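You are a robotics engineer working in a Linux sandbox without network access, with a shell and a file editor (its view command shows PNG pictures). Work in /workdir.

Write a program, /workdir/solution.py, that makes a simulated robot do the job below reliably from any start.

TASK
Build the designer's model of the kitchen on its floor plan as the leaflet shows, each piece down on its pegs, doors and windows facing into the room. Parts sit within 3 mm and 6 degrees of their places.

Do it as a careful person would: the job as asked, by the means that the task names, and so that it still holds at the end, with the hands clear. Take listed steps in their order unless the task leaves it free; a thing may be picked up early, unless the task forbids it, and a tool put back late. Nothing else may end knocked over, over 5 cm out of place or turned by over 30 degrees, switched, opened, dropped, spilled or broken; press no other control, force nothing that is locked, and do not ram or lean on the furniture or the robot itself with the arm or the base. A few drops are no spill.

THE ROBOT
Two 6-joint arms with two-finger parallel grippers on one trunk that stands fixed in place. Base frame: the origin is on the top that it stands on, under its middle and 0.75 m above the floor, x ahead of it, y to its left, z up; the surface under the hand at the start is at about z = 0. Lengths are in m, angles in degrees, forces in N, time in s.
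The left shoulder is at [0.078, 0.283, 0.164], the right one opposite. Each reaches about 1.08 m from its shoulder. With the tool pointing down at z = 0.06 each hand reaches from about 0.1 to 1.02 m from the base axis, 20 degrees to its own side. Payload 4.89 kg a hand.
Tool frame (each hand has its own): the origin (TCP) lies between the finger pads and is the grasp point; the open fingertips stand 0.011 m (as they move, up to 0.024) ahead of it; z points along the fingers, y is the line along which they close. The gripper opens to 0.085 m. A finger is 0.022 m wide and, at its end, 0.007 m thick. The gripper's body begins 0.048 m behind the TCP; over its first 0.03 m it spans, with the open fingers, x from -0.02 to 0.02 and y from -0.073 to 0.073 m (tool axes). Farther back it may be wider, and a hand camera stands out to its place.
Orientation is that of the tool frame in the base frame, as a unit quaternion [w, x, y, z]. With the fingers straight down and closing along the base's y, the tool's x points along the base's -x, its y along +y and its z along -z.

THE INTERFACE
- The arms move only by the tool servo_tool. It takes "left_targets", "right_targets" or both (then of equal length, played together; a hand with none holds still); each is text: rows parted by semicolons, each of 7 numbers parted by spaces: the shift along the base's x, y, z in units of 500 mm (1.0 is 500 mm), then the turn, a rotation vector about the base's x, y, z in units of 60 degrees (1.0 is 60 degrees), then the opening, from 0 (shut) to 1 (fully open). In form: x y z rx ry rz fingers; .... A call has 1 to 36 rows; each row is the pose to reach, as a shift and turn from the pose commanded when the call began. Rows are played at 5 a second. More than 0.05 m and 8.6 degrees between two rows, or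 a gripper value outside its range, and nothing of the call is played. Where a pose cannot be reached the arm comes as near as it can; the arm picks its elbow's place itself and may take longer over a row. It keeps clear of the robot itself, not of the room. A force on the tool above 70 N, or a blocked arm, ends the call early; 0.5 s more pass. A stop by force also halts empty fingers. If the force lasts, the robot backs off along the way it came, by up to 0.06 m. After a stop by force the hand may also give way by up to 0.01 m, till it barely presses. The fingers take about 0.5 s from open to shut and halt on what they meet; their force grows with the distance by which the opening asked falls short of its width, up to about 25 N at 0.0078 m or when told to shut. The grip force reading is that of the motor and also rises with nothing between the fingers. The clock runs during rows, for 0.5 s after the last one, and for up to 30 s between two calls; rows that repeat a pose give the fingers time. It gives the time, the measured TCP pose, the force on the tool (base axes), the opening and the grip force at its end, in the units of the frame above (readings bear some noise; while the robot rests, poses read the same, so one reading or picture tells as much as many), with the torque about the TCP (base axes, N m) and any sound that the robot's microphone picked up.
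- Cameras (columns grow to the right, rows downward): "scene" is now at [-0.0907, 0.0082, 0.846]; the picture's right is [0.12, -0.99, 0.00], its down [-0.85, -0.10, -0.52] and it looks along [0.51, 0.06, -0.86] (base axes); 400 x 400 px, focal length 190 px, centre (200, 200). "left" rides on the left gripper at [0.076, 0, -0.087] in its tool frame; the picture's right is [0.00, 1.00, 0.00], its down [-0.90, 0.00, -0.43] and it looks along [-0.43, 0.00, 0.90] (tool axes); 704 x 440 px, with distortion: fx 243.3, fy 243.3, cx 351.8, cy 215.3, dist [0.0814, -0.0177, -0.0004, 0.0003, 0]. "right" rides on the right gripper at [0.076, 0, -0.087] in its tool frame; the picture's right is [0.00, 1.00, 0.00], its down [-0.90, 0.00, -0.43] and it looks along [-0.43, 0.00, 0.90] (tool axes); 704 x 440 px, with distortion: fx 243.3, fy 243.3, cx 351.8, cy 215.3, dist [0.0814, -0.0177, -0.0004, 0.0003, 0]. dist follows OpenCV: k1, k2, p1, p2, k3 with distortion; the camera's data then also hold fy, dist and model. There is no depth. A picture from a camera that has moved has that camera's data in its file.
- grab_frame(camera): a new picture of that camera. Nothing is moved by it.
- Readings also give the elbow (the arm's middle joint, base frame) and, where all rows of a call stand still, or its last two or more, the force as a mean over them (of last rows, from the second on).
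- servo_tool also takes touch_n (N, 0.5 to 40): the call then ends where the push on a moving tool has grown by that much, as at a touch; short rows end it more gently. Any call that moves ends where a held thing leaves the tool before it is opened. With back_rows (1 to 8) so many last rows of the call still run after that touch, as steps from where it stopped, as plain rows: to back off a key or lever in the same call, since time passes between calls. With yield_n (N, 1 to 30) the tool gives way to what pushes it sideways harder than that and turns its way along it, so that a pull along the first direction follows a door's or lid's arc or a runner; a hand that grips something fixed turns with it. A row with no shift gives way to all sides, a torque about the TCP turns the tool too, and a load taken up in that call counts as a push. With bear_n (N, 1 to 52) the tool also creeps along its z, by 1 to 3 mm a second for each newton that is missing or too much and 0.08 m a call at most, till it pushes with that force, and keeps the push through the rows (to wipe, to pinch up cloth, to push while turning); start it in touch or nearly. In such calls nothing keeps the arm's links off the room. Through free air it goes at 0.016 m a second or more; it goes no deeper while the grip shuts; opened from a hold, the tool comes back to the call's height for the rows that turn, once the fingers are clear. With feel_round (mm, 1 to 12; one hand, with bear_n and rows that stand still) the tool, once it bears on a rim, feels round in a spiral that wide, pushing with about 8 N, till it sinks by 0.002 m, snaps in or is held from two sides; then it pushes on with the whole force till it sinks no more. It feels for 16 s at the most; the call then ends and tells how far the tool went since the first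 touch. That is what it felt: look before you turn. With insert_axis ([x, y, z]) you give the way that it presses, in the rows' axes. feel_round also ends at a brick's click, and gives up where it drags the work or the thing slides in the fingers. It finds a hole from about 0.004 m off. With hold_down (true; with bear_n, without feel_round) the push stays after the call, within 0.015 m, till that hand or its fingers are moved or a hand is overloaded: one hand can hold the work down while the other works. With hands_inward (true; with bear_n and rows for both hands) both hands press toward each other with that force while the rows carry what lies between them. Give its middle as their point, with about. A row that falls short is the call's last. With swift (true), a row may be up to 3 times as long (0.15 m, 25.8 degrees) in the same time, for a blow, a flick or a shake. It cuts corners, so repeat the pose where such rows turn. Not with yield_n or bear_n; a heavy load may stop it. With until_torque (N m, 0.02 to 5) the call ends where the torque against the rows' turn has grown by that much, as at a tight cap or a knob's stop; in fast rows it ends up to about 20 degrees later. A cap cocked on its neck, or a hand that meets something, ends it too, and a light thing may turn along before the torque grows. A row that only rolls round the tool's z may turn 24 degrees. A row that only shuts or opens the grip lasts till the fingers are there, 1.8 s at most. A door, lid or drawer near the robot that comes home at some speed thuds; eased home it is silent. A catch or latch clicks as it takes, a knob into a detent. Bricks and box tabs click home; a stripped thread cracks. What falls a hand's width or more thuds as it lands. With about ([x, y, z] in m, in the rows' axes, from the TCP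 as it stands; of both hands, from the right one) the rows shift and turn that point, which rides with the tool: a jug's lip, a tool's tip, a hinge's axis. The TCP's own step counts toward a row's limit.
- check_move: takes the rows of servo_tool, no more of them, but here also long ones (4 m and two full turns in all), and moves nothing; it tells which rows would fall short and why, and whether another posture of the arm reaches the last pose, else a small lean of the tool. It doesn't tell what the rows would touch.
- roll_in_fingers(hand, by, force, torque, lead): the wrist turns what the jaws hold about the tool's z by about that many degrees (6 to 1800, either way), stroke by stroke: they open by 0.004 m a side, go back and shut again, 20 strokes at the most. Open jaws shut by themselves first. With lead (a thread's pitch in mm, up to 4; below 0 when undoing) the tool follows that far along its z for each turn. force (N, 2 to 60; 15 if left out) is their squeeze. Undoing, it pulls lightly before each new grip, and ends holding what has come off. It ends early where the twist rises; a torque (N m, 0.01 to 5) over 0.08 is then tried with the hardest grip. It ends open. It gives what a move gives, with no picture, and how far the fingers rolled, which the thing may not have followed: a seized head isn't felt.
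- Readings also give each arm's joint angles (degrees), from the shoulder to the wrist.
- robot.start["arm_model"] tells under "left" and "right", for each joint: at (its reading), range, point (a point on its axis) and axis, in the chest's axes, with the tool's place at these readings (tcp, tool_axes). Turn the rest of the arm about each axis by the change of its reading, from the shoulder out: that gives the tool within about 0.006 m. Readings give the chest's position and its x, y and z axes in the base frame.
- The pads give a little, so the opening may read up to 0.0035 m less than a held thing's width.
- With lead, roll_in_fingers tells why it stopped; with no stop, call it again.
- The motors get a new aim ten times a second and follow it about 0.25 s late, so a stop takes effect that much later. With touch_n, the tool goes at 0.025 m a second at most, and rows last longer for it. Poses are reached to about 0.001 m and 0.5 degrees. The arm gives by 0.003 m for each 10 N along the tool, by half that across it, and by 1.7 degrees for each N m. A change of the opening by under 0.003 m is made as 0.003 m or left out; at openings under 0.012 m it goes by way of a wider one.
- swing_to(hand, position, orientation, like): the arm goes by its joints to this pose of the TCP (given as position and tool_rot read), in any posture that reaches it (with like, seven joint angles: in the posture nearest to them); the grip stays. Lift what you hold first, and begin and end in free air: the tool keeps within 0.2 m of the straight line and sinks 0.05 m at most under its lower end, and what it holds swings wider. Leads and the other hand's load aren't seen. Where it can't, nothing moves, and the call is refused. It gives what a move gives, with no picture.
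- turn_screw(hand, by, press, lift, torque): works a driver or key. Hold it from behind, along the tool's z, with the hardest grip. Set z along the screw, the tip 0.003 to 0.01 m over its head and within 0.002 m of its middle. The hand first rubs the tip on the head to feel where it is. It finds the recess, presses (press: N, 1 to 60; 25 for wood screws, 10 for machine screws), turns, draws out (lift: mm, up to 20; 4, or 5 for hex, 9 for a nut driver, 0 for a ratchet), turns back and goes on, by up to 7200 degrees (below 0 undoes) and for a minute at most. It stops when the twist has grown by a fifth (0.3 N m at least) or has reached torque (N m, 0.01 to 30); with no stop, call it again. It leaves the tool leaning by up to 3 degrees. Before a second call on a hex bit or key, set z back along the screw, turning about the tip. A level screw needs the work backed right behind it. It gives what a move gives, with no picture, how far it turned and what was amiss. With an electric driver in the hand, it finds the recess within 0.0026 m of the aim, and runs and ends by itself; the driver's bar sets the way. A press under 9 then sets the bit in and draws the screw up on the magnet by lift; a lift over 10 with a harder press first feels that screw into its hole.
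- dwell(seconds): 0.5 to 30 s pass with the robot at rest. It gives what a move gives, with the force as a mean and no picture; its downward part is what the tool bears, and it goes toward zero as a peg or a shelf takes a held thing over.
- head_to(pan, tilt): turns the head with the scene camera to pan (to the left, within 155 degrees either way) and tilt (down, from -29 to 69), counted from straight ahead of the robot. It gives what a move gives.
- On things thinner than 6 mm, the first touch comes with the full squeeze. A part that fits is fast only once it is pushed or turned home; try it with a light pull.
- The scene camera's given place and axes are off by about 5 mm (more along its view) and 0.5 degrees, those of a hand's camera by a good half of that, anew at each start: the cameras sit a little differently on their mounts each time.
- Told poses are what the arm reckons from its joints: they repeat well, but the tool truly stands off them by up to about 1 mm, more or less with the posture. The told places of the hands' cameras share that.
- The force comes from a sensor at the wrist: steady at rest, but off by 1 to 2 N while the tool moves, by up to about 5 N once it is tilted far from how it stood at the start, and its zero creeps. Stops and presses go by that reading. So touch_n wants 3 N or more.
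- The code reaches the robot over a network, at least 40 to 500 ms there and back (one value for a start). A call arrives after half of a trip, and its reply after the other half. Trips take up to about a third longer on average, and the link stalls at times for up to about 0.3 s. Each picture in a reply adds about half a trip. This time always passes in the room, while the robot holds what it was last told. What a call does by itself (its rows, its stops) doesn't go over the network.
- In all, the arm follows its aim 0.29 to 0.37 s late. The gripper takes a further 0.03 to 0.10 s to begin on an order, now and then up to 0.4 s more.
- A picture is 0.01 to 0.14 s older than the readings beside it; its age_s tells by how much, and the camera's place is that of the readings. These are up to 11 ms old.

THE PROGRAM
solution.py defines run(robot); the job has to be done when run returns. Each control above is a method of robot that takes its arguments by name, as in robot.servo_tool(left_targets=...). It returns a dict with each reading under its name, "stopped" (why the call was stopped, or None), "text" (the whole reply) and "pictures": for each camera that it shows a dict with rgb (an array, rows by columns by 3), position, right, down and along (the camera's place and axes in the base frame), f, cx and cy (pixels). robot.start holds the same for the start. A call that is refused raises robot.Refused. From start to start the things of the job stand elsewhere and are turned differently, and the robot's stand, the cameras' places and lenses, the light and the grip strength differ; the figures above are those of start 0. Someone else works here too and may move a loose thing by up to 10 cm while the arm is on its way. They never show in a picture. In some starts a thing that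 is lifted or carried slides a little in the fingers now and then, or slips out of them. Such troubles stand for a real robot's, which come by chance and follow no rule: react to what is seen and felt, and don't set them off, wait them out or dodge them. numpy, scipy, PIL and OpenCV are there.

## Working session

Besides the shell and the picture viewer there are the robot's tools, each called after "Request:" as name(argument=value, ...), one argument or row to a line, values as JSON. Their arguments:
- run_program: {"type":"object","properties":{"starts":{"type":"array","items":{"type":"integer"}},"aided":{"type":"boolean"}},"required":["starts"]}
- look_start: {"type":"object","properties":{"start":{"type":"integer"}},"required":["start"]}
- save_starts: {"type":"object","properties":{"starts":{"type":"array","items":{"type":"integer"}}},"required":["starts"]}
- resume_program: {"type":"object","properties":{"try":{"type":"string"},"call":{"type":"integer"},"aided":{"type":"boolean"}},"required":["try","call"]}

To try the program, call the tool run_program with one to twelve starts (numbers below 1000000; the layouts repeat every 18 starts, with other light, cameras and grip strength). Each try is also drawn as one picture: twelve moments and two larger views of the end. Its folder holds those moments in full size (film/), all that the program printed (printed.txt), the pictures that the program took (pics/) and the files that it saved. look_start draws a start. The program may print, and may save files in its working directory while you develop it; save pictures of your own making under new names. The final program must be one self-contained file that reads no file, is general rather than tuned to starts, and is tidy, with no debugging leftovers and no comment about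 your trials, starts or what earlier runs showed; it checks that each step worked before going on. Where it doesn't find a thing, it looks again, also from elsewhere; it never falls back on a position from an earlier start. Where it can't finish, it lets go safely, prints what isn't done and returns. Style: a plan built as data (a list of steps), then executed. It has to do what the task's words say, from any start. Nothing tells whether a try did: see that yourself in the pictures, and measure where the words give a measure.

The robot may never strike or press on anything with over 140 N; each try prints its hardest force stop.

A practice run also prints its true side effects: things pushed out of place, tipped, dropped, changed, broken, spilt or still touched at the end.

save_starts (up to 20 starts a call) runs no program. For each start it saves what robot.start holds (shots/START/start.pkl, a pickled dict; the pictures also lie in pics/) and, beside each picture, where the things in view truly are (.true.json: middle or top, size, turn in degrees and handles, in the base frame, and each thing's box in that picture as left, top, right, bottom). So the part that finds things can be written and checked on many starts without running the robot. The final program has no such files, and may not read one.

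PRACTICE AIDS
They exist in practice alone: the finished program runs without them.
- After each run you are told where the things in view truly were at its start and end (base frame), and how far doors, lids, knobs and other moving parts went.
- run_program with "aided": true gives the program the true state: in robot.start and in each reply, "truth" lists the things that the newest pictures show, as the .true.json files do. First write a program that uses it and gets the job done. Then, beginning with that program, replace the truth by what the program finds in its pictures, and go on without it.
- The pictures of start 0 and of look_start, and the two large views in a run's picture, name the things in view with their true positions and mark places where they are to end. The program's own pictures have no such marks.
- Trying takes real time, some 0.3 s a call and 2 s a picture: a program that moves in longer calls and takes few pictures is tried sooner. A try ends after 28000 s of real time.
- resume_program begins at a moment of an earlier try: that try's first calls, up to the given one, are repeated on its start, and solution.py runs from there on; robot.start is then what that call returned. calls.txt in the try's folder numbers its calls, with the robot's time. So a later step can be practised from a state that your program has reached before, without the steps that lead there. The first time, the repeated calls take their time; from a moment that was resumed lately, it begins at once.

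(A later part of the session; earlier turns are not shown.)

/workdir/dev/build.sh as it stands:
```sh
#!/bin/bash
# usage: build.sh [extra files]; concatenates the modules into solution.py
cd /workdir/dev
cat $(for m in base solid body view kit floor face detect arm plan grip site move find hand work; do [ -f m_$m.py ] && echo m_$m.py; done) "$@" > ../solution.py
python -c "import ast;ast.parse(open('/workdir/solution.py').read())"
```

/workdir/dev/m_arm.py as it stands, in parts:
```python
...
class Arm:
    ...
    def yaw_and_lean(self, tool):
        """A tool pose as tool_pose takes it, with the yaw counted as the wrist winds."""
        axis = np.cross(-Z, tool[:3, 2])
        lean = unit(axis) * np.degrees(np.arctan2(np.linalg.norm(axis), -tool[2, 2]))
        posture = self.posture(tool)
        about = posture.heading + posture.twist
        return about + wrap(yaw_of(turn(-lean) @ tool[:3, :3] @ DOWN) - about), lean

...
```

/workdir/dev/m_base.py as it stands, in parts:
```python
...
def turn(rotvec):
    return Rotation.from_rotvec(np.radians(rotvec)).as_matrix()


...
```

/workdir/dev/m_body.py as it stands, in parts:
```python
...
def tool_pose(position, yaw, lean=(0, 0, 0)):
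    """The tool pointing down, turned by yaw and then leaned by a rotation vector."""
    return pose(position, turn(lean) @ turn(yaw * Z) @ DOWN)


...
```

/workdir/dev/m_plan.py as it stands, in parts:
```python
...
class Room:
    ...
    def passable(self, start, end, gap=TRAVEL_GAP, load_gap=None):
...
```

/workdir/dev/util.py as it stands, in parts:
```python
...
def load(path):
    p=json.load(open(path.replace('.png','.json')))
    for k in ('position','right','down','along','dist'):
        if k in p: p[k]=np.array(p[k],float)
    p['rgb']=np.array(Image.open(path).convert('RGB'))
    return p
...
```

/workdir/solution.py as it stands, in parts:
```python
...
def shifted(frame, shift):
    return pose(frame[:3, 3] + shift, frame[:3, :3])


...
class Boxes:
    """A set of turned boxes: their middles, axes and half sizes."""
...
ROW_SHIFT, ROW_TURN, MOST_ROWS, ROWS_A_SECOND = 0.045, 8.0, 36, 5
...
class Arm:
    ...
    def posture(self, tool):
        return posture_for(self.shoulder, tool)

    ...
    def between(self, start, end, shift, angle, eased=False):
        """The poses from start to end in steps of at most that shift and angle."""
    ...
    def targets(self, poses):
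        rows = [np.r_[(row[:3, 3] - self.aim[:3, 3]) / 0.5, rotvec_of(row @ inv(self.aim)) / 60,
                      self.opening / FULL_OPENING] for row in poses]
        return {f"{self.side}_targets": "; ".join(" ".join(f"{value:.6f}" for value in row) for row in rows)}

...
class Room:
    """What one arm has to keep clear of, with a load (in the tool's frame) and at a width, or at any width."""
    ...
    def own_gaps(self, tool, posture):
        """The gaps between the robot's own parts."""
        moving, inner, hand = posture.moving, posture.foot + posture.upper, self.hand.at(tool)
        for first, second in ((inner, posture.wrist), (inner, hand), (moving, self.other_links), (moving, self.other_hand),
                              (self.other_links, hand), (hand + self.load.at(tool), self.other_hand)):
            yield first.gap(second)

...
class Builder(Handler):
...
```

```bash
cd /workdir; cat dev/m_find.py dev/m_hand.py
```

```text
# ----------------------------------------------------------------------------
# Looking
# ----------------------------------------------------------------------------

NEAR_LOOKS, WIDE_LOOKS = (0.15, 0.19, 0.24, 0.3), (0.24, 0.3, 0.36)


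class GivingUp(Exception):
    """The job can't be finished."""


def survey_poses(arm):
    """Poses from which an arm sees the plate at several yaws, and those for its side of the table."""
    side = arm.inward
    over_plate = [tool_pose((0.34, 0, 0.28), 0, 10 * Y), tool_pose((0.33, -0.02 * side, 0.19), -90 * side),
                  tool_pose((0.33, 0.02 * side, 0.19), 90 * side), tool_pose((0.27, -0.03 * side, 0.24), 180)]
    along_side = []
    for x, yaw, lean, z in ((0.25, 90, 25, 0.27), (0.42, 90, 25, 0.28), (0.58, 90, 25, 0.31),
                            (0.54, 0, 25, 0.32), (0.45, -90, 0, 0.27), (0.25, -90, 0, 0.26)):
        y = 0.268 * x - 0.297 - WRIST_BEHIND_TCP * np.sin(np.radians(lean))
        along_side.append(tool_pose((x, side * y, z), side * yaw, -side * lean * X))
    return over_plate, along_side


def face_points(kind, frame, normals):
    """Points spread over some sides of a piece at a pose, with their normals."""
    spread = np.array(list(itertools.product((-0.9, 0, 0.9), repeat=2)))
    points = [kind.middle + normal * (kind.half + 0.5 * MM) + np.insert(part, np.abs(normal).argmax(), 0) * kind.half
              for normal in normals for part in spread]
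    return apply(frame, points), np.repeat(normals, len(spread), axis=0) @ frame[:3, :3].T


def patch_round(spot, reach, height):
    """Points of a level square round a spot."""
    steps = np.linspace(-reach, reach, 5)
    return spot * [1, 1, 0] + [(x, y, height) for x in steps for y in steps]


class Finder(Mover):
    def survey(self):
        """Find the plate, the leaflet and the pieces."""
        for arm in self.arms:
            arm.move(shifted(arm.aim, (0.33 - arm.aim[2, 3]) * Z))
        self.arms[1].move(tool_pose((0.5, 0.33, 0.33), 0))
        views = []
        for arm in self.arms:
            floor, own = self.study_plate(arm)
            for tool in survey_poses(arm)[1]:
                arm.move(tool)
                own.append(arm.look())
            better_floor, better_mount, share = calibrate(own, floor, arm.mount)
            if share > 0.6:
                floor, arm.mount = better_floor, better_mount
            for view in own:
                view.camera = nudged(view.told, arm.mount)
            views += own
        self.site = Site(floor, find_leaflet(views, floor), views)
        self.site.detect(TABLE_SPAN, False)

    def study_plate(self, arm):
        """Look at the plate from several yaws, which also tells how the arm's camera sits on its mount."""
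        for shift in (0, 0, 0), (0.03, 0, 0.05), (-0.03, 0, 0.09):
            views = []
            for tool in survey_poses(arm)[0]:
                arm.move(shifted(tool, shift))
                views.append(arm.look())
            floor, mount, share = calibrate(views, spot_plate(views), arm.mount)
            if share > 0.6:
                arm.mount = mount
                return floor, views
        raise GivingUp("the floor plan can't be found")

    def look_at(self, points, normals, distances, views, blockers):
        """Add to some views one of points that face along normals, from a good new place; returns whether there is one."""
        site, eyes = self.site, [view.eye for view in views]
        arms = sorted(self.arms, key=lambda arm: np.linalg.norm(arm.shoulder - points.mean(0)), reverse=len(eyes) == 3)
        for arm in arms:
            for park in self.parks(arm):
                vantages = self.room(arm, park).vantages(points, normals, blockers, distances, eyes, site.headroom())
                for tool in itertools.islice(vantages, 5):
                    if self.gets_to(arm, tool, park):
                        self.make_way(arm, park)
                        self.go(arm, tool)
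                        views.append(arm.look())
                        site.note(views[-1])
                        return True
        return False

    def look_over_plate(self):
        site, views = self.site, []
        for _ in range(3):
            self.look_at(patch_round(site.floor[:3, 3], 0.13, 0.05), Z, WIDE_LOOKS, views, site.sights())
        return views

    def examine(self, piece):
        """Look closely at an unsure find, and keep or drop it."""
        site, views = self.site, []
        points, normals = face_points(piece.kind, piece.pose, (X, Y, Z, -X, -Y, -Z))
        for count in 1, 2, 3:
            self.look_at(points, normals, NEAR_LOOKS, views, site.sights(piece))
            if count > 1:
                site.refit(piece, views or site.views)
                if abs(piece.share - LEAST_SHARE) > 0.06:
                    break
        piece.sure = piece.share > LEAST_SHARE
        if not piece.sure:
            site.loose.remove(piece)
            site.phantoms.append(piece)

    def verify(self):
        for piece in itertools.islice(iter(self.site.next_unsure, None), len(PLAN)):
            self.examine(piece)

    def search(self, spot):
        """Look round a spot for the missing pieces, however they lie."""
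        site, points, views = self.site, patch_round(spot, 0.09, 0.03), []
        while site.missing() and len(views) < 4 and self.look_at(points, Z, WIDE_LOOKS, views, site.sights()):
            if len(views) % 2 == 0:
                site.detect(span_round(spot, 0.22), True)
                self.verify()

    def find_pieces(self):
        """Look till the places of all loose pieces are known: where they were last, then all over the table."""
        site, searched = self.site, []

        def search_at(spots):
            for spot in spots:
                if site.missing() and all(np.linalg.norm((spot - former)[:2]) > 0.15 for former in searched):
                    searched.append(spot)
                    self.search(spot)

        self.verify()
        search_at([piece.middle for piece in site.lost])
        if site.missing():
            site.detect(TABLE_SPAN, True)
            self.verify()
            search_at(site.blind_spots(self.arms))
        site.lost, site.doubtful, site.phantoms = [], [], []

    def face(self, piece):
        """Look at a piece till it is clear which way round it lies, or five looks have not told."""
        site, views = self.site, []
        while not piece.faced:
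            face_piece(piece, site.views, site.sights(piece))
            points, normals = [], []
            for frame, face in itertools.product(lookalikes(piece), telling_faces(piece)):
                marked = face.points[face.pattern > 0.2]
                marked = marked[np.linspace(0, len(marked) - 1, 12).astype(int)] + MM * face.normal
                points += list(apply(frame, marked))
                normals += [frame[:3, :3] @ face.normal] * len(marked)
            if piece.faced or len(views) == 5 or not self.look_at(np.array(points), np.array(normals), NEAR_LOOKS[:3],
                                                                  views, site.sights()):
                return


# ----------------------------------------------------------------------------
# Taking pieces and putting them down
# ----------------------------------------------------------------------------

FIRST_LIFT, OVER_PEGS, MOST_TIP = 12 * MM, 8 * MM, 12
# The heights over its place at which a load must meet less than one force, and by which it must meet the other.
FREE_HEIGHTS, BLOCKED = np.array([4.6, 3.6, 2.5]) * MM, 3.3
HOME_HEIGHTS, BORNE = np.array([-1.2, -2.4, -3.6]) * MM, 1.6
# Where the pushes aim beside the place, in mm; before each group the load is looked at anew from higher up.
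NUDGES = (((0, 0), (0, 0), (1.1, 0), (-1.1, 0), (0, 1.1), (0, -1.1)),
          ((0, 0), (1.2, 1.2), (-1.2, -1.2), (1.2, -1.2), (-1.2, 1.2)),
          ((0, 0), (2.4, 0), (-2.4, 0), (0, 2.4), (0, -2.4)))


@dataclass(eq=False)
class Load:
    """A piece in a hand."""
    piece: Piece
    transfer: Transfer
    hold: np.ndarray         # the piece's pose in the tool's frame

    @property
    def across(self):
        """The axis of the piece along which the fingers close."""
        return np.eye(3)[np.abs(self.hold[1, :3]).argmax()]

    def fit(self, views, tool, others):
        """Fit the piece as it was held, unless the views show it clearly better slid or tipped in the fingers."""
        grip, loose = self.transfer.grip, np.r_[1 - self.across, self.across] > 0
        change = pose(-grip.contact) @ grip.tool @ self.hold @ pose(grip.contact)

        def fit_from(slide, doubt, radii):
            slide = slide + loose * np.r_[change[:3, 3], rotvec_of(change)]
            start = nudged(tool @ inv(grip.tool) @ pose(grip.contact), slide) @ pose(-grip.contact)
            doubts = np.where(loose, doubt, np.repeat([0.7, 0.4], 3)) * np.repeat([MM, 1], 3)
            return fit_pose(self.piece.kind.outline, views, start, doubts, radii, others, grip.contact)

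        best = fit_from(np.zeros(6), 1.5, (3, 2, 1.5, 1.5))
        slides = np.diag(np.repeat([5 * MM, 6], 3))[loose]
        swings = np.outer(range(-60, 61, 8), slides[-1] / 6)
        for good, starts in (0.87, (np.zeros(6), *slides, *-slides)), (0.6, (*swings, *2 * slides, *-2 * slides)):
            if best.even_share < good:
                slid = max((fit_from(start, 4, (7, 4, 2.5, 1.5, 1.5)) for start in starts), key=lambda fit: fit.merit)
                best = slid if slid.merit > best.merit + 0.16 / len(views) else best
        return best

    def reverse(self):
        """Count the piece as held the other way round."""
        half_turn, grip = flat_pose(0, 0, 0, 180), self.transfer.grip
        self.transfer.grip = replace(grip, tool=half_turn @ grip.tool, contact=apply(half_turn, grip.contact))
        self.hold, self.piece.faced = self.hold @ half_turn, True


def is_seated(kind, frame, place):
    """Whether a piece at a pose has its holes down over the pegs of a place."""
    misses = apply(frame, kind.hole_points) - apply(place, kind.hole_points)
    return np.linalg.norm(misses[:, :2], axis=1).max() < 4 * MM and np.abs(misses[:, 2]).max() < 3.3 * MM


class Handler(Finder):
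    def __init__(self, robot):
        super().__init__(robot)
        self.shunned = []        # the arms and tool poses of grips that have failed
        self.restaged = []       # the pieces that have been moved to a better place

    def plan(self, piece, grips, goals, focus):
        """The best transfer of a piece to one of the goals for which the arms find their ways, or None."""
        things, shunned = self.site.things(piece), list(self.shunned)

        @functools.lru_cache(maxsize=None)
        def may_park(arm, number):
            return self.waiting_pose(arm, arm.other.parks[number]) is not None

        for transfer in itertools.islice(transfers(piece, grips, goals, self.arms, may_park, things, focus, shunned), 12):
            arm, grip, tool = transfer.arm, transfer.grip, transfer.tool_at(piece)
            laden = Room(arm, things, transfer.park, piece.kind.solid.at(inv(grip.tool)), grip.width)
            if (self.gets_to(arm, self.room(arm).above(tool), transfer.park)
                    and laden.way(shifted(tool, FIRST_LIFT * Z), laden.above(transfer.goal @ grip.tool)) is not None):
                return transfer
            shunned.append((arm, tool))
        return None

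    def approach(self, piece, transfer):
        """Bring the open hand over a piece, and see on the way that it is still there."""
        arm, site = transfer.arm, self.site
        self.make_way(arm, transfer.park)
        arm.opening, room = transfer.opening, self.room(arm)
        hover = room.above(transfer.tool_at(piece))
        high = shifted(hover, (SAFE_HEIGHT - hover[2, 3]) * Z)
        if high[2, 3] > hover[2, 3] + 0.03 and room.passable(hover, high):
            self.go(arm, high)
            site.note(arm.look())
            arm.move(self.room(arm).above(transfer.tool_at(piece)))
        else:
            self.go(arm, hover)
        site.note(arm.look())
        arm.line_up(transfer.tool_at(piece), 0.2)

    def pick(self, piece, transfer):
        self.approach(piece, transfer)
        arm, grip, site, tool = transfer.arm, transfer.grip, self.site, transfer.tool_at(piece)
        try:
            if not hand_fits(tool, (grip.width, transfer.opening), site.things(piece)) or arm.falls_short(tool):
                raise Trouble(f"the fingers don't get to the {piece.kind.name}")
            arm.creep(tool, 0.025)
            arm.set_opening(0)
            if not -4.5 * MM < arm.width - grip.width < 2 * MM:
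                site.phantoms += [replace(piece)] if arm.width < 2 * MM else []
                arm.set_opening(transfer.opening)
                raise Trouble(f"the grip on the {piece.kind.name} is amiss")
        except Trouble:
            self.shunned.append((arm, tool))
            site.doubt(piece)
            raise
        site.take(piece)
        arm.load = Load(piece, transfer, inv(grip.tool))
        arm.move(shifted(arm.aim, FIRST_LIFT * Z), 0.1)

    def station(self, arm, goal):
        """A tool pose that holds the load near its goal, yet well clear of all things."""
        room, tool = self.room(arm), goal @ inv(arm.load.hold)
        asides = sorted(itertools.product((0, -9 * MM, 9 * MM), repeat=2), key=np.linalg.norm)
        for rise, (x, y) in itertools.product(np.arange(16 * MM, 0.2, 4 * MM), asides):
            trial = shifted(tool, self.site.floor[:3, :3] @ (x, y, rise))
            if room.clear(trial, 4 * MM, 9 * MM):
                return trial
        raise Trouble(f"there is no room for the {arm.load.piece.kind.name}")

    def watch(self, arm, goal, earlier):
        """Bring the other hand's camera to where it sees the load broadside, away from the eyes of earlier looks.

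        Returns whether it got there.
        """
        other, load, home = arm.other, arm.load, goal @ inv(arm.load.hold)
        points, normals = face_points(load.piece.kind, shifted(goal, OVER_PEGS * Z), (load.across, -load.across))
        rooms = [self.room(other, tool) for tool in (home, shifted(arm.aim, 0.04 * Z))]
        distances = np.array([0.13, 0.17, 0.22, 0.28]) + load.piece.kind.half.max() / 2
        vantages = self.room(other).vantages(points, normals, self.site.sights() + arm.body(home)[0], distances, earlier, squareness=3)
        for tool in itertools.islice((tool for tool in vantages if all(room.clear(tool) for room in rooms)), 12):
            if self.way(other, tool) is not None:
                self.go(other, tool)
                earlier.append(apply(tool, CAMERA_AT))
                return True
        return False

    def sight_load(self, arm, watched):
        """Where the load is beside the model, by its hand's camera and, if watched, by the other's."""
        load, kind, site, views = arm.load, arm.load.piece.kind, self.site, [arm.look()]
        tool = site.register(views[0], arm.cargo.at(arm.tool), True) @ arm.tool
        if watched:
            views.append(arm.other.look())
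            site.register(views[-1], arm.cargo.at(arm.tool), False)
        fit = load.fit(views, tool, site.sights())
        if fit.count and fit.share < 0.4:
            raise Trouble(f"the {kind.name} doesn't show in the hand")
        load.hold, shown = inv(tool) @ fit.pose, Piece(kind, fit.pose)
        if np.linalg.norm(rotvec_of(load.transfer.grip.tool @ load.hold)) > MOST_TIP:
            raise Trouble(f"the {kind.name} has tipped in the fingers")
        face_piece(shown, views, site.sights())
        if shown.faced and shown.pose[:3, 0] @ fit.pose[:3, 0] < 0:
            load.reverse()
            raise Trouble(f"the {kind.name} is held the wrong way round")
        return fit.pose

    def push(self, arm, home):
        """Push the load down, feeling the way; returns whether it went over the pegs and is borne below them."""
        free = arm.force[2]

        def force_at(height):
            end = shifted(home, height * Z)
            if arm.play(arm.between(arm.aim, end, MM, 1) + [end] * 2):
                raise Trouble(f"the {arm.side} arm was stopped over the pegs")
            return arm.force[2] - free

        return (all(force_at(height) < BLOCKED for height in FREE_HEIGHTS)
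                and any(force_at(height) > BORNE for height in HOME_HEIGHTS))

    def seat(self, arm, step):
        """Bring the load over its pegs and push it down on them."""
        site, kind, watched, eyes = self.site, step.kind, False, []
        place = step.pose @ flat_pose(0, 0, 0, 30 * round(yaw_of(inv(site.floor) @ arm.load.transfer.goal) / 30))

        def home(nudge=(0, 0)):
            seen = self.sight_load(arm, watched)
            if any(step.rests_on(suspect) for suspect in site.suspects):
                raise Trouble(f"what the {kind.name} goes on seems to have moved")
            return site.floor @ pose(np.r_[nudge, 0] * MM) @ place @ inv(seen) @ arm.tool

        for nudges in NUDGES:
            self.rise(arm)
            station = self.station(arm, site.floor @ place)
            self.go(arm, self.room(arm).above(station))
            watched = self.watch(arm, site.floor @ place, eyes) or watched
            if arm.aim[2, 3] > station[2, 3] + 0.02:
                self.sight_load(arm, watched)
                station = self.station(arm, site.floor @ place)
                arm.line_up(station, 0.2)
                arm.creep(station, 0.025)
            over = shifted(home(), OVER_PEGS * Z)
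            arm.line_up(over, 0.1)
            if arm.play(arm.between(arm.aim, over, 3 * MM, 1) + [over], touch_n=TOUCH):
                continue
            for nudge in nudges:
                end = home(nudge)
                arm.line_up(end, 0.05)
                if self.push(arm, end) and is_seated(kind, self.sight_load(arm, watched), site.floor @ place):
                    return
                arm.move(shifted(end, (OVER_PEGS + MM) * Z), 0.1)
        raise Trouble(f"the {kind.name} doesn't go on its pegs")

    def let_go(self, arm):
        load, arm.load = arm.load, None
        arm.set_opening(load.transfer.release)

    def glance_at_load(self, arm):
        arm.load.hold = inv(arm.tool) @ arm.load.fit([arm.look()], arm.tool, self.site.sights()).pose

    def set_down(self, arm, goal):
        """Put the load down on the bare table."""
        piece = arm.load.piece
        self.go(arm, self.station(arm, goal))
        self.glance_at_load(arm)
        tool = goal @ inv(arm.load.hold)
        arm.line_up(tool, 0.2)
        arm.play(arm.between(arm.aim, shifted(tool, -6 * MM * Z), 1.5 * MM, 1), touch_n=3)
        self.let_go(arm)
        piece.pose, piece.level, piece.faced = goal, True, piece.faced and not piece.tumbled
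        self.site.doubt(piece)
        self.rise(arm)

    def put_aside(self, arm):
        """Put the load down on a bare place, with the same side up."""
        load, site = arm.load, self.site
        self.rise(arm)
        held = Piece(load.piece.kind, arm.tool @ load.hold)
        widths, room = (arm.width, load.transfer.release), self.room(arm)
        for goal in site.resting_places(held, held.attitude):
            tool = shifted(goal @ inv(load.hold), 6 * MM * Z)
            if hand_fits(tool, widths, room.things) and room.reaches(tool) and self.way(arm, room.above(tool)) is not None:
                return self.set_down(arm, goal)
        raise Trouble(f"there is no place to put the {held.kind.name}")

    def restage(self, piece):
        """Move a piece to a bare place and, if it lies, tip it toward upright; returns whether that could be done."""
        grips = grips_for(piece.kind, tuple(piece.up))
        if piece.up[2] > 0:
            options = [(np.eye(3), grips), (np.eye(3), corner_grips(piece.kind))]
        else:
            options = [(attitude, grips) for attitude in tips_toward_upright(piece)]
        for attitude, grips in options:
            goals = self.site.resting_places(piece, attitude)
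            transfer = goals and self.plan(piece, grips, goals, goals[0][:3, 3])
            if transfer:
                self.pick(piece, transfer)
                self.set_down(transfer.arm, transfer.goal)
                return True
        return False
```

```bash
cd /workdir; cat dev/m_work.py dev/m_site.py
```

```text
# ----------------------------------------------------------------------------
# Carrying out the plan
# ----------------------------------------------------------------------------

TRIES, GOOD_GRIP = 10, 0.55


class Builder(Handler):
    def mend(self):
        """After a trouble: note what has dropped, empty the hands, lift them clear and find what has moved."""
        site = self.site
        for arm in self.arms:
            if arm.dropped:
                piece = Piece(arm.load.piece.kind, arm.tool @ arm.load.hold, tumbled=True)
                arm.load = None
                site.lose(piece)
            self.rise(arm)
        if self.holder:
            self.send_off(self.holder)
            self.put_aside(self.holder)
        if site.floor_lost:
            site.find_floor(self.look_over_plate())
        self.check([])
        if site.lost:
            self.find_pieces()

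    @property
    def holder(self):
        return next((arm for arm in self.arms if arm.load), None)

    def plan_step(self, piece, step):
        """The best transfer of an upright piece to a step's place, or None; and the merit of its grip."""
        goals = [self.site.floor @ step.pose @ flat_pose(0, 0, 0, yaw) for yaw in step.kind.free_turns]
        transfer = self.plan(piece, grips_for(step.kind, tuple(Z)), goals, self.site.floor[:3, 3])
        return transfer, transfer.grip.merit(step.kind, (piece.pose, transfer.goal)) if transfer else -np.inf

    def fetch(self, step):
        """Take the piece for a step, or first move it to where it can be gripped better, or another off the plate."""
        site, kind = self.site, step.kind
        for _ in range(2):
            if kind not in [piece.kind for piece in site.loose] or not all(piece.sure for piece in site.loose):
                self.find_pieces()
        pieces = [piece for piece in site.loose if piece.kind is kind or site.on_plate(piece.middle)]
        if not any(piece.kind is kind for piece in pieces):
            raise GivingUp(f"the {kind.name} can't be found")
        piece = min(pieces, key=lambda piece: (piece.kind is kind, np.linalg.norm(piece.middle - site.floor[:3, 3])))
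        self.face(piece)
        transfer, merit = self.plan_step(piece, step) if piece.kind is kind and piece.up[2] > 0 else (None, 0)
        if transfer and (kind.racked or piece in self.restaged or piece.faced and (
                merit > GOOD_GRIP or merit > self.plan_step(Piece(kind, transfer.goal), step)[1] - 0.2)):
            self.pick(piece, transfer)
        elif self.restage(piece):
            self.restaged.append(piece)
        elif transfer:
            self.pick(piece, transfer)
        else:
            self.shunned = []
            site.doubt(piece)
            raise Trouble(f"the {piece.kind.name} can't be taken")

    def stands(self, step, views):
        """Whether a step's piece is down on its pegs, as far as views, and more of them if need be, can tell."""
        site, kind, views = self.site, step.kind, list(views)
        others = model_outline(tuple(done for done in site.built if done is not step)).solid.at(site.floor)
        place = site.floor @ step.pose
        points, normals = face_points(kind, place, (X, Y, Z, -X, -Y))
        for looks_left in 3, 2, 1, 0:
            fit = fit_pose(kind.outline, views, place, np.repeat([2 * MM, 1.5], 3), (5, 3, 2, 1.5), others, kind.middle)
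            if fit.merit > FAINT_SHARE and is_seated(kind, fit.pose, place):
                return True
            if looks_left and self.look_at(points, normals, NEAR_LOOKS, views, others + site.leaflet):
                site.register(views[-1], Boxes(), False)
        return fit.count < 25

    def check(self, views):
        """Open the suspected steps again whose pieces have left their places; what bears a piece hasn't."""
        site = self.site
        for step in site.built:
            site.suspects |= {step for suspect in site.suspects if step.rests_on(suspect)}
        for step in reversed(site.built):
            if step in site.suspects and not any(done.rests_on(step) for done in site.built) and not self.stands(step, views):
                print(f"The {step.kind.name} isn't down on its pegs.")
                site.built = tuple(done for done in site.built if done is not step)
                site.lose(Piece(step.kind, site.floor @ step.pose @ pose(PEG * MM * Z), tumbled=True))
                views = []
        site.suspects = set()

    def place(self, arm, step):
        """Seat the load, let go of it and see that it stays."""
        site = self.site
        self.seat(arm, step)
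        self.let_go(arm)
        site.built += (step,)
        site.suspects.add(step)
        self.shunned, self.restaged, arm.barred, arm.other.barred = [], [], [], []
        self.rise(arm)
        view = arm.look()
        site.register(view, Boxes(), True)
        self.check([view])

    def inspect(self):
        """Look the whole model over."""
        site, views = self.site, self.look_over_plate()
        for view in views:
            site.register(view, Boxes(), view is views[0])
        site.suspects = set(site.built)
        self.check(views)

    def ordered(self, plan):
        """The steps in the leaflet's order; of one number, those last whose pieces will stand in a shoulder's sweep."""
        def hinders(step):
            solid = step.kind.solid.at(self.site.floor @ step.pose)
            return solid.distances([arm.shoulder for arm in self.arms]).min() < SHOULDER_SWEEP

        return sorted(plan, key=lambda step: (step.number, hinders(step)))

    def advance(self, steps):
        """Mend what is amiss, then work on the first open step; returns whether the whole model stands."""
        self.mend()
        step = next((step for step in steps if step not in self.site.built), None)
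        if step is None:
            self.inspect()
            return len(self.site.built) == len(steps)
        self.fetch(step)
        if self.holder:
            self.place(self.holder, step)
        return False

    def carry_out(self, plan):
        steps, tries = self.ordered(plan), collections.Counter()
        while tries[len(self.site.built)] < TRIES:
            tries[len(self.site.built)] += 1
            try:
                if self.advance(steps):
                    return
            except (Trouble, self.robot.Refused) as trouble:
                print(f"Trouble: {trouble}.")
        raise GivingUp("the troubles can't be mended")

    def finish(self):
        """Put down what a hand still holds, and take both hands away."""
        for arm in self.arms:
            with contextlib.suppress(Trouble, self.robot.Refused):
                if arm.load and not arm.dropped:
                    self.put_aside(arm)
            with contextlib.suppress(Trouble, self.robot.Refused):
                if arm.load and not arm.dropped:
                    arm.play(arm.between(arm.aim, shifted(arm.aim, -arm.aim[2, 3] * Z), 3 * MM, 1), touch_n=3)
            with contextlib.suppress(Trouble, self.robot.Refused):
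                if arm.load:
                    self.let_go(arm)
                self.rise(arm)
        for arm in self.arms:
            with contextlib.suppress(Trouble, self.robot.Refused):
                self.send_off(arm)


def run(robot):
    builder = Builder(robot)
    try:
        builder.survey()
        builder.carry_out(PLAN)
    except (GivingUp, Trouble, robot.Refused) as reason:
        print(f"Stopped: {reason}.")
    if builder.site:
        builder.finish()
    undone = [step.kind.name for step in PLAN if not builder.site or step not in builder.site.built]
    print(f"Not in place: {', '.join(undone)}." if undone else "The kitchen is built.")


# ----------------------------------------------------------------------------
# What stands on the table
# ----------------------------------------------------------------------------

PLATE = Boxes.spanning((*PLATE_SPAN, 0, PLATE_TOP))
PLATE_PEGS = Boxes.spanning((*PLATE_SPAN, PLATE_TOP, PLATE_TOP + PEG))
TABLE_SPAN, TABLE_EDGE = (-0.2, 0.8, -0.66, 0.66), -0.1
MOST_VIEWS = 50


@functools.lru_cache(maxsize=None)
def model_outline(built):
    """The plate, the footprints that are still bare, and the pieces of the steps that are done."""
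    bare = [step.footprint for step in PLAN if step.at[2] == PLATE_TOP and step not in built]
    plate = plate_outline(bare)
    plate.solid = PLATE
    return sum((step.kind.outline.at(step.pose) for step in built), plate)


class Site:
    def __init__(self, floor, leaflet, views):
        self.floor, self.leaflet, self.views = floor, LEAFLET_SOLID.at(leaflet), views
        self.built, self.loose, self.bare_racks = (), [], Boxes()
        self.doubtful = []       # weak finds, which may be worth a closer look
        self.phantoms = []       # finds that a closer look proved false
        self.lost = []           # pieces that have gone from where they were
        self.alarms = []         # the kinds that seemed to have moved, and from where
        self.suspects = set()    # the built steps whose pieces may have left their places
        self.floor_lost = False

    @property
    def model(self):
        return model_outline(self.built)

    def sights(self, but=None):
        """What may hide something from a camera."""
        return self.leaflet + self.model.solid.at(self.floor) + solid_of(p for p in self.loose if p is not but)

    def things(self, but=None):
        """What an arm has to keep clear of."""
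        racks = sum((piece.rack for piece in self.loose), self.bare_racks)
        return self.sights(but) + racks + PLATE_PEGS.at(self.floor) + HEAD_POST

    def missing(self):
        """The kinds of the pieces that are neither built nor known to lie somewhere."""
        kinds = [step.kind for step in PLAN if step not in self.built]
        for piece in self.loose:
            kinds.remove(piece.kind)
        return kinds

    def on_plate(self, point):
        return PLATE.at(self.floor).distances(point * [1, 1, 0]).min() < 10 * MM

    def may_be(self, piece):
        """Whether a find is a new one, and stands where there is room for it."""
        model = sum((step.kind.blocks.at(step.pose) for step in self.built), PLATE).at(self.floor)
        return (piece.middle[0] > TABLE_EDGE and piece.fits_among(self.loose)
                and not piece.overlaps(self.leaflet + model + HEAD_POST)
                and not any(false.kind is piece.kind and np.linalg.norm(false.middle - piece.middle) < 12 * MM
                            for false in self.phantoms))

    def candidates(self, kind, grid, lying):
        """Where the views suggest a piece of a kind: as it is laid out or, with lying, in any other way."""
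        rests = [(RACK_TOP * kind.racked, np.eye(3))]
        if lying:
            rests += itertools.product((0, (PLATE_TOP + 2) * MM), (np.eye(3), turn(90 * X), turn(90 * Y)))
        former = [piece for piece in self.lost if piece.kind is kind]
        fallen, found = any(piece.tumbled for piece in former), []
        for index, (level, attitude) in enumerate(rests):
            pieces = [Piece(kind, frame, level=index == 0, tumbled=fallen or index > 0)
                      for frame in guesses(kind, self.views, grid, level, attitude)]
            pieces = [p for p in pieces if self.may_be(p) and (level > RACK_TOP) == self.on_plate(p.middle)]
            found += pieces[:5 if lying else 14]
        things = self.things() + BOUNDS
        for piece in former:
            for drop in np.arange(0, piece.solid.corners()[..., 2].min() + 2 * MM, 4 * MM):
                under = Piece(kind, shifted(piece.pose, -drop * Z), level=False, tumbled=piece.tumbled)
                if under.solid.gap(things) < 4 * MM and self.may_be(under):
                    found.append(under)
        return with_variants(found)

    def detect(self, span, lying):
        """Look through the views for the missing pieces in a span of the table."""
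        grid, wanted = grid_over(*span), self.missing()
        candidates = [piece for kind in dict.fromkeys(wanted) for piece in self.candidates(kind, grid, lying)]
        chosen, self.doubtful = choose_pieces(candidates, wanted, self.views, self.sights(), self.may_be)
        for piece in chosen:
            piece.sure = piece.share > SURE_SHARE
        self.loose += chosen

    def refit(self, piece, views):
        """Give a piece that pose near its own which some views bear out best."""
        self.loose.remove(piece)
        kind, others = piece.kind, self.sights()
        grid = grid_over(*span_round(piece.middle, kind.half.max() + 0.06))
        places = guesses(kind, views, grid, max(piece.middle[2] - abs(piece.up @ kind.half), 0), piece.attitude, 6)
        rivals = with_variants(replace(piece, pose=place, faced=False) for place in [piece.pose, *places])
        for find in [piece, *rivals]:
            fit_loose(find, views, others)
            find.share *= self.may_be(find)
        best = max(rivals, key=lambda rival: rival.share * (np.linalg.norm(rival.middle - piece.middle) < 0.05))
        if best.share > piece.share + 0.02:
            vars(piece).update(vars(best))
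        self.loose.append(piece)

    def next_unsure(self):
        """The tallest find that wants a closer look, else the best weak one of a missing kind; or None."""
        unsure = [piece for piece in self.loose if not piece.sure]
        if unsure:
            return max(unsure, key=lambda piece: piece.middle[2])
        for piece in self.doubtful:
            if piece.share > FAINT_SHARE and piece.kind in self.missing() and self.may_be(piece):
                self.loose.append(piece)
                return piece
        return None

    def headroom(self):
        """The height over which a hand can meet no piece whose place is still unknown."""
        kinds = self.missing() + [piece.kind for piece in self.loose if not piece.sure]
        return max((kind.size[2] * MM + 0.035 for kind in kinds), default=0.0)

    def take(self, piece):
        self.loose = [other for other in self.loose if other is not piece]
        self.bare_racks += piece.rack
        for view in self.views:
            view.free &= view.uncovered([piece.solid])

    def lose(self, piece):
        """Give up what was known of a piece's place, and the views that still show it there."""
        self.views = []
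        self.take(piece)
        self.lost.append(piece)

    def doubt(self, piece):
        """Keep a piece's place only as a guess, which fresh views have to bear out."""
        self.lose(piece)
        self.loose.append(piece)
        piece.sure = False

    def note(self, view):
        """Keep a view, and let it confirm and sharpen the poses of the loose pieces near it."""
        def near(piece, reach):
            return piece.sure and np.linalg.norm(piece.middle - view.eye) < reach and nearest_views([view], piece.middle, 1)

        excused = [kind for kind, eye in self.alarms if np.linalg.norm(eye - view.eye) < 0.02]
        moved = [piece for piece in self.loose
                 if piece.kind not in excused and near(piece, 0.34) and has_moved(piece, view, self.sights(piece))]
        for piece in moved:
            self.alarms.append((piece.kind, view.eye))
            self.doubt(piece)
        self.views = self.views[1 - MOST_VIEWS:] + [view]
        if moved:
            raise Trouble(f"the {moved[0].kind.name} isn't where it was")
        for piece in self.loose:
            if near(piece, 0.27):
                fit_loose(piece, self.views, self.sights(piece))

    def fit_model(self, views, floor, cargo=Boxes()):
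        others = cargo.grown(2 * MM) + self.leaflet + solid_of(self.loose)
        return fit_pose(self.model, views, floor, (3 * MM, 3 * MM, MM, 0.2, 0.2, 1), (6, 4, 2.5, 1.5, 1.5), others)

    def register(self, view, cargo, follow):
        """Move a view's camera to where the model says that it is; with follow, move the model first.

        Returns the move, and suspects the built pieces whose edges don't show.
        """
        fit = self.fit_model([view], self.floor, cargo)
        self.floor_lost = fit.share < 0.5
        if self.floor_lost:
            raise Trouble("the floor plan isn't where it was")
        end = len(self.model.points)
        for step in reversed(self.built):
            start = end - len(step.kind.outline.points)
            hits, end = fit.hits[(start <= fit.index) & (fit.index < end)], start
            if len(hits) >= 40 and hits.mean() < 0.25:
                self.suspects.add(step)
        if follow:
            self.floor = flat_pose(*fit.pose[:2, 3], 0, yaw_of(fit.pose))
        move = self.floor @ inv(fit.pose)
        view.camera = move @ view.camera
        return move

    def find_floor(self, views):
        """Find the plate again, near where it was."""
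        size = np.ptp(np.reshape(PLATE_SPAN, (2, 2)), axis=1)
        places = spot_tops(views, grid_over(*span_round(self.floor[:3, 3], 0.34)), PLATE_TOP * MM, *size, 6)
        places = [place @ flat_pose(0, 0, 0, 180 * (place[:3, 0] @ self.floor[:3, 0] < 0)) for place in places]
        fit = max((self.fit_model(views, place) for place in [self.floor, *places]), key=lambda fit: fit.share)
        self.floor, self.floor_lost = flat_pose(*fit.pose[:2, 3], 0, yaw_of(fit.pose)), fit.share < 0.5

    def blind_spots(self, arms):
        """Bare places on the table, those that the views show least first."""
        spots = np.array([(x, y, 0.02) for x in np.arange(0, 0.76, 0.05) for y in np.arange(-0.6, 0.61, 0.05)])
        spots = spots[np.min([np.linalg.norm(spots[:, :2] - arm.shoulder[:2], axis=1) for arm in arms], axis=0) > 0.12]
        spots = spots[self.things().distances(spots + 0.01 * Z).min(0) > 0]
        seen = sum((view.shows(view.project(spots)) * ~self.sights().hide(view.eye, spots)
                    / ((spots - view.eye) ** 2).sum(1) for view in self.views), np.zeros(len(spots)))
        return spots[np.argsort(seen)]

    def resting_places(self, piece, attitude):
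        """Poses for a piece in an attitude, on bare places near it that leave room for the fingers."""
        half = np.abs(attitude @ piece.kind.half)
        spots = np.array([(x, y, 0) for x in np.arange(0.2, 0.7, 0.025) for y in np.arange(-0.5, 0.51, 0.025)])
        things = self.things(piece)
        room = things.distances(spots + 10 * MM * Z).min(0) - np.hypot(*half[:2])
        awkward = np.linalg.norm(spots - piece.middle, axis=1) + 5 * np.maximum(0.045 - room, 0) + 0.2 * (spots[:, 0] < 0.27)
        resting = pose(half[2] * Z, attitude) @ pose(-piece.kind.middle)
        places = [flat_pose(*spot, yaw) @ resting for spot in spots[np.argsort(awkward)[:24:4]] for yaw in range(0, 360, 30)]
        return [place for place in places if piece.kind.solid.at(place).gap(things) > 0.012]
```

```bash
cd /workdir; cat dev/brief.sh dev/show.sh dev/rp.py; ls runs/020*22* | head -20; grep -n -i "check_move" runs/020*start22/calls.txt | tail -5 | cut -c1-400; tail -25 runs/020*start22/printed.txt | cut -c1-220
```

```text
#!/bin/bash
# usage: brief.sh run...: the notable lines of printed.txt
for r in "$@"; do echo "== $r"; grep -v "sight\|push True\|stands.*True\|over \|PICK\|calibrate\|face .*True\|force on the tool changed\|watch False\|SOUND\|left the tool" /workdir/runs/$r/printed.txt | awk '$0!=p{print substr($0,1,140)} {p=$0}' | head -${N:-40}; done
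#!/bin/bash
# usage: show.sh run_dir [from_time] [lines]: printed.txt without repeats
awk -v T=${2:-0} '{ if ($1+0>0) t=$1+0; if (t>=T && $0!=p) print substr($0,1,200); p=$0 }' /workdir/runs/$1/printed.txt | head -${3:-100}
from dv import *
import util
KD={st.kind.name:st.kind for st in PLAN}
def r1(v,k=1): return np.round(np.asarray(v,float),k).tolist()
FIXED=pickle.load(open('/workdir/dev/mounts.pkl','rb'))
class Run:
    def __init__(s,name):
        s.dir=glob.glob(f'/workdir/runs/{name}')[0]; s.log=pickle.load(open(s.dir+'/log.pkl','rb'))
        s.files=sorted([f for f in glob.glob(s.dir+'/pics/*.png') if not os.path.basename(f).startswith('000')],key=lambda f:int(os.path.basename(f).split('_')[0]))
        s.pics=[e for e in s.log if e[0]=='pic']; s.start=pickle.load(open('/workdir/shots/0/start.pkl','rb')); s.next=0
    class Refused(Exception): pass
    def grab_frame(s,camera):
        f=s.files[s.next]; assert camera in f,(f,camera); s.next+=1; return dict(pictures={camera:util.load(f)})
    def events(s,*names): return [e for e in s.log if e[0] in names]
    def view(s,i,mounts=None):
        _,cam,truth,arms=s.pics[i]; b=Builder(s); keep=s.next; s.next=i
        for a in b.arms: a.reading,a.mount=arms[a.side]; a.mount=s.mounts()[a.side] if mounts is None else mounts[a.side]
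        v=[a for a in b.arms if a.side==cam][0].look(); v.number=i; v.side=cam; v.tool=tool_of(arms[cam][0],cam); s.next=keep
        return v
    def mounts(s): return FIXED.get(os.path.basename(s.dir)) or {k:v[1] for k,v in s.pics[-1][3].items()}
    def truth(s,i): return s.pics[i][2]
    def at(s,t,*names): return min(s.events(*names),key=lambda e:abs(e[1]['t']-t))
    def restore(s,e,views=True):
        d=e[1]; b=Builder(s); s.next=d['pic']; site=b.site=Site(d['floor'],np.eye(4),[s.view(i) for i in d['views']] if views else [])
        site.leaflet=Boxes(**d['leaflet']); site.bare_racks=Boxes(**d['racks']); site.built=tuple(PLAN[i] for i in d['built'])
        def mk(p): return Piece(**{k:(KD[v] if k=='kind' else v) for k,v in p.items() if k in Piece.__dataclass_fields__})
        site.loose=[mk(p) for p in d['loose']]; site.lost=[mk(p) for p in d['lost']]
        for a in b.arms:
            x=d['arms'][a.side]; a.reading,a.aim,a.mount,a.opening=x['reading'],x['aim'],x['mount'],x['opening']
            if x['load']:
                l=x['load']; a.load=Load(Piece(KD[l['name']],np.eye(4)),Transfer(a,Grip(**{'shallow':0,**l['grip']}),np.eye(4),l['goal'],0,l['release'],None),l['hold'])
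        b.by={a.side:a for a in b.arms}; b.step=d['step'] is not None and PLAN[d['step']]
        return b
def overlay(v,items,centre,half=90,sc=4,g=1.0):
    c=np.clip(v.project(centre[None])[0].astype(int),half,np.array(v.rgb.shape[1::-1])-half); x0,y0=c-half
    im=cv2.resize(gam(v.rgb[y0:y0+2*half,x0:x0+2*half].clip(0,255),g),None,fx=sc,fy=sc,interpolation=cv2.INTER_CUBIC)
    for pts,col in items:
        for p in v.project(pts):
            q=np.round((p-[x0,y0]+0.5)*sc-0.5).astype(int)
            if 0<=q[0]<im.shape[1] and 0<=q[1]<im.shape[0]: im[q[1]:q[1]+2,q[0]:q[0]+2]=col
    return im
def seen_pts(outline,v,frame,others): return apply(frame,outline.points[outline.seen(v,frame,others)])
calls.txt
film
film.png
log.pkl
pics
printed.txt
solution.py
560:560 1230.6 s check_move
576:576 1297.7 s check_move
600:600 1413.7 s check_move
616:616 1481.0 s check_move
640:640 1596.8 s check_move
 1230   over 0.85 true-est [0.0,0.2,0.0] -180
Trouble: the fingers don't get to the island top.
 1255 examine island top True 0.85 -> 0.81 [0.19,0.36,0.0] true-est [0.2,0.4,0.0] -180
 1255 PICK island top right [0.19,0.36,0.0] w55 o71 contact [0.0,-42.0,7.0] lean 12 merit -0.27
 1298   over 0.89 true-est [0.2,0.4,0.0] -180
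Trouble: the fingers don't get to the island top.
 1325 examine island top True 0.89 -> 0.86 [0.19,0.36,0.0] true-est [0.4,0.2,0.0] -180
Trouble: the island top can't be taken.
 1374 examine island top True 0.86 -> 0.87 [0.19,0.36,0.0] true-est [0.3,0.4,0.0] -180
 1374 PICK island top right [0.19,0.36,0.0] w55 o71 contact [0.0,-42.0,7.0] lean 12 merit -0.27
 1414   over 0.87 true-est [0.1,0.3,0.0] -180
Trouble: the fingers don't get to the island top.
 1438 examine island top True 0.87 -> 0.85 [0.19,0.36,0.0] true-est [0.2,0.4,0.0] -180
 1438 PICK island top right [0.19,0.36,0.0] w55 o71 contact [0.0,-42.0,7.0] lean 12 merit -0.27
 1481   over 0.91 true-est [0.4,0.4,0.0] -180
Trouble: the fingers don't get to the island top.
 1508 examine island top True 0.91 -> 0.82 [0.19,0.36,0.0] true-est [0.3,0.3,0.0] -180
Trouble: the island top can't be taken.
 1558 examine island top True 0.82 -> 0.87 [0.19,0.36,0.0] true-est [0.1,0.2,0.0] -180
 1558 PICK island top right [0.19,0.36,0.0] w55 o71 contact [0.0,-42.0,7.0] lean 12 merit -0.27
 1597   over 0.85 true-est [-0.2,0.1,0.0] -180
Trouble: the fingers don't get to the island top.
Stopped: the troubles can't be mended.
Not in place: island top, sink counter, pedal bin, microwave, hutch wall, arch, patio door wall, window wall.
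 1605 end cpu 511 pics 169
```

```bash
cd /workdir; tail -45 runs/020*start10/printed.txt | cut -c1-220; tail -5 runs/020*start10/calls.txt | cut -c1-300
```

```text
 2027 PICK balustrade right [0.53,-0.34,0.03] w12 o28 contact [-0.0,0.0,47.0] lean 0 merit 0.97
 2056   over 0.73 true-est None
 2065   set down [0.6,-0.4,0.0]
 2077 STOPPED stopped in row 14 (right hand): the force on the tool changed by as much as was asked; the commanded pose now lies on th
 2104 examine balustrade True 0.73 -> 0.87 [0.6,-0.4,0.03] true-est None
 2104 PICK balustrade right [0.6,-0.4,0.03] w12 o28 contact [-0.0,0.0,47.0] lean 0 merit 0.97
 2121   over 0.92 true-est None
Traceback (most recent call last):
  File "solution.py", line 2493, in run
    _run(Spy(robot))
    ~~~~^^^^^^^^^^^^
  File "solution.py", line 2370, in run
    builder.carry_out(PLAN)
    ~~~~~~~~~~~~~~~~~^^^^^^
  File "solution.py", line 2342, in carry_out
    if self.advance(steps):
       ~~~~~~~~~~~~^^^^^^^
  File "solution.py", line 2334, in advance
    self.place(self.holder, step)
    ~~~~~~~~~~^^^^^^^^^^^^^^^^^^^
  File "solution.py", line 2299, in place
    self.seat(arm, step)
    ~~~~~~~~~^^^^^^^^^^^
  File "solution.py", line 2142, in seat
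    watched = self.watch(arm, site.floor @ place, eyes) or watched
              ~~~~~~~~~~^^^^^^^^^^^^^^^^^^^^^^^^^^^^^^^
  File "solution.py", line 2414, in g
    r = f(self, *a, **k)
  File "solution.py", line 2090, in watch
    self.go(other, tool)
    ~~~~~~~^^^^^^^^^^^^^
  File "solution.py", line 1753, in go
    arm.move(corner, CARRY_PACE if arm.load else 1)
    ~~~~~~~~^^^^^^^^^^^^^^^^^^^^^^^^^^^^^^^^^^^^^^^
  File "solution.py", line 1178, in move
    poses = self.between(self.aim, end, pace * ROW_SHIFT, pace * ROW_TURN, eased=True)
  File "solution.py", line 1140, in between
    (yaw, lean), (end_yaw, end_lean) = self.yaw_and_lean(start), self.yaw_and_lean(end)
                                       ~~~~~~~~~~~~~~~~~^^^^^^^
  File "solution.py", line 1135, in yaw_and_lean
    about = posture.heading + posture.twist
            ^^^^^^^^^^^^^^^
AttributeError: 'NoneType' object has no attribute 'heading'

 2145 end cpu 502 pics 198
751 2129.8 s servo_tool
752 2131.6 s servo_tool
753 2134.3 s servo_tool
754 2139.3 s servo_tool
755 2145.3 s servo_tool
```

```bash
cd /workdir; cp solution.py dev/old/sol020.py; cat > dev/x_probe.py <<'E'


def run(robot):
    b = Builder(robot); a = b.arms[0]
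    print(np.round(a.tool, 3), a.width, robot.start['right_joint angles'], robot.start['left_joint angles'], robot.start['left_position'])
    a.opening = a.width
    end = shifted(a.aim, (0.013 - a.aim[2, 3]) * Z)
    poses = a.between(a.aim, end, ROW_SHIFT / 2, ROW_TURN)
    print(robot.check_move(**a.targets(poses))['text'])
    poses = a.between(a.aim, end, 0.004, ROW_TURN)
    print(robot.check_move(**a.targets(poses))['text'])
    r = Room(a, Boxes())
    for p in poses: print(round(p[2, 3], 3), np.round(np.array(list(r.own_gaps(p, a.posture(p)))) * 1000))
E
dev/build.sh x_probe.py; sed -n 555,562p runs/020_start22/calls.txt
```

```text
555 1221.8 s servo_tool
556 1223.5 s servo_tool
557 1229.1 s servo_tool
558 1229.2 s grab_frame
559 1230.5 s servo_tool
560 1230.6 s check_move
561 1237.6 s servo_tool
562 1242.0 s servo_tool
```

Request:
resume_program(
  try="020_start22",
  call=559,
  aided=true,
)

```text
start 22: the program ran to its end; ended at 1231 s after 2 calls; force stops 0; side effects: none; picture: runs/021_start22/film.png
truly, at the start (base frame, m): model floor middle [0.362, 0.054, 0.013], turned -91.0 degrees; model drawer chest middle [0.138, -0.238, 0.028], turned -44.0 degrees; model beadboard niche middle [0.299, -0.186, 0.017], turned 90.0 degrees; model china cupboard middle [0.388, -0.244, 0.024], turned -60.0 degrees; model pantry middle [0.405, -0.318, 0.066], turned -75.0 degrees; model pantry middle [0.578, -0.265, 0.066], turned 138.0 degrees; model crown molding middle [0.253, -0.263, 0.006], turned -90.0 degrees; model fridge middle [0.632, 0.312, 0.052], turned 90.0 degrees; model fridge cupboard middle [0.626, 0.443, 0.016], turned 61.0 degrees; model island base middle [0.33, 0.361, 0.025], turned 178.0 degrees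; model sink unit middle [0.507, 0.328, 0.024], turned -122.0 degrees; model sink counter middle [0.403, 0.366, 0.012], turned 175.0 degrees; model microwave middle [0.569, -0.381, 0.009], turned -99.0 degrees; model pedal bin middle [0.3, -0.291, 0.012], turned -16.0 degrees; model hutch wall middle [0.442, 0.543, 0.078], turned 2.0 degrees; model arch middle [0.444, 0.493, 0.078], turned 2.0 degrees
truly, at the end (base frame, m): model floor middle [0.362, 0.054, 0.013], turned -91.0 degrees; model china cupboard middle [0.462, -0.037, 0.121], turned -91.0 degrees; model pantry middle [0.456, -0.092, 0.086], turned -91.0 degrees; model crown molding middle [0.456, -0.037, 0.151], turned -91.0 degrees; model fridge middle [0.453, 0.058, 0.072], turned -91.0 degrees; model fridge cupboard middle [0.453, 0.058, 0.134], turned -91.0 degrees; model island base middle [0.308, 0.087, 0.045], turned -91.0 degrees; model island top middle [0.195, 0.356, 0.005], turned -34.0 degrees; model sink unit middle [0.313, 0.195, 0.044], turned -91.0 degrees; model sink counter middle [0.403, 0.366, 0.012], turned 175.0 degrees; model hutch wall middle [0.442, 0.543, 0.078], turned 2.0 degrees; model arch middle [0.444, 0.493, 0.078], turned 2.0 degrees; model patio door wall middle [0.339, -0.388, 0.071], turned -86.0 degrees; model window wall middle [0.342, -0.438, 0.063], turned -86.0 degrees; peg strip middle [0.443, 0.52, 0.007], turned -88.0 degrees; leaflet middle [0.617, 0.04, 0.133], turned -90.0 degrees
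[[-0.548 -0.828 -0.116  0.22 ]
 [-0.809  0.56  -0.176  0.393]
 [ 0.211 -0.003 -0.977  0.052]
 [ 0.     0.     0.     1.   ]] 0.0716 [68.8, 63.0, 0.0, 34.0, 85.0, 87.5, 12.6] [-2.0, -12.8, 0.0, 96.4, 83.7, 90.0, -1.8] [0.4605, 0.3001, 0.3801]
right hand would fall short: row 1, 2 (row 1: the arm would meet the robot's body; short by 0.009 m and 0.0 degrees; no clear posture reaches the last pose from here; it does with the tool turned by [8.0, 12.0, -3.0] degrees about the base axes)
right hand would fall short: row 4, 5, 6, 7, 8, 9, 10 (row 4: the arm would meet the robot's body; short by 0.004 m and 0.0 degrees; no clear posture reaches the last pose from here; it does with the tool turned by [8.0, 12.0, -3.0] degrees about the base axes)
0.048 [146. 343.  72.  64.  33.  50.]
0.044 [146. 344.  71.  66.  33.  50.]
0.041 [146. 345.  71.  68.  33.  50.]
0.037 [146. 346.  70.  70.  34.  50.]
0.033 [146. 346.  69.  72.  33.  50.]
0.029 [146. 347.  68.  75.  33.  50.]
0.025 [146. 348.  67.  77.  33.  50.]
0.021 [146. 349.  66.  80.  33.  50.]
0.017 [146. 350.  65.  82.  33.  50.]
0.013 [146. 351.  65.  85.  33.  50.]
```

```bash
cd /workdir; python - <<'E'
import pickle
s=pickle.load(open('shots/0/start.pkl','rb'))
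print(s['arm_model']['right'])
E
cat > dev/x_probe.py <<'E'


import pickle, re
def run(robot):
    b = Builder(robot); a = b.arms[0]; a.opening = a.width
    rng = np.random.default_rng(1); out = []
    while len(out) < 330:
        which = b.arms[len(out) % 3 > 0]
        bearing, z, yaw = rng.uniform(-70, 70), rng.uniform(0.01, 0.16), rng.uniform(-180, 180)
        lean = turn(rng.uniform(0, 360) * Z) @ X * rng.uniform(0, 30)
        d = turn(bearing * Z) @ X; c = which.shoulder * [1, 1, 0] + z * Z
        poses = [tool_pose(c + r * d, yaw, lean) for r in np.linspace(0.29, 0.1, 33)]
        if a.posture(poses[0]) is None or abs(a.posture(poses[0]).twist) > 150: continue
        first = tool_pose((0.42, 0.05, 0.12), 0.5 * a.yaw_and_lean(poses[0])[0])
        if not Room(a, Boxes()).passable(first, poses[0], 0): continue
        rows = [tool_pose((0.42, 0.3, 0.06), 50), first] + poses
        try: t = robot.check_move(**a.targets(rows))['text']
        except robot.Refused as e: t = 'REFUSED ' + str(e)
        out.append((which.side, rows, t))
    pickle.dump((out, {k: v for k, v in robot.start.items() if k not in ('pictures', 'truth')}), open('probe.pkl', 'wb'))
    for o in out[:6]: print(o[2][-200:])
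E
dev/build.sh x_probe.py
```

```text
{'at': [20.91, 12.0, 0.0, 77.3, 89.33, 90.0, 20.96], 'range': [[-170.0, 170.0], [-95.0, 112.0], [0.0, 0.0], [2.0, 164.0], [-66.0, 273.0], [-170.0, 170.0], [-175.0, 175.0]], 'point': [[0.06, -0.42, 0.0], [0.0107, -0.2911, 0.0], [0.0107, -0.2911, 0.0], [0.1401, -0.3819, 0.4157], [0.5062, -0.242, 0.4205], [0.4609, -0.1234, 0.4205], [0.5543, -0.0876, 0.3206]], 'axis': [[0.0, 0.0, 1.0], [-0.357, 0.9341, 0.0], [0.0, 0.0, 0.0], [-0.357, 0.9341, 0.0], [0.357, -0.9341, 0.0], [-0.9341, -0.357, -0.0004], [0.0004, 0.0001, -1.0]], 'slides': [False, False, False, False, False, False, False], 'tcp': [0.5544, -0.0876, 0.1785], 'tool_axes': [[-1.0, 0.0008, -0.0004], [0.0008, 1.0, 0.0001], [0.0004, 0.0001, -1.0]]}
```

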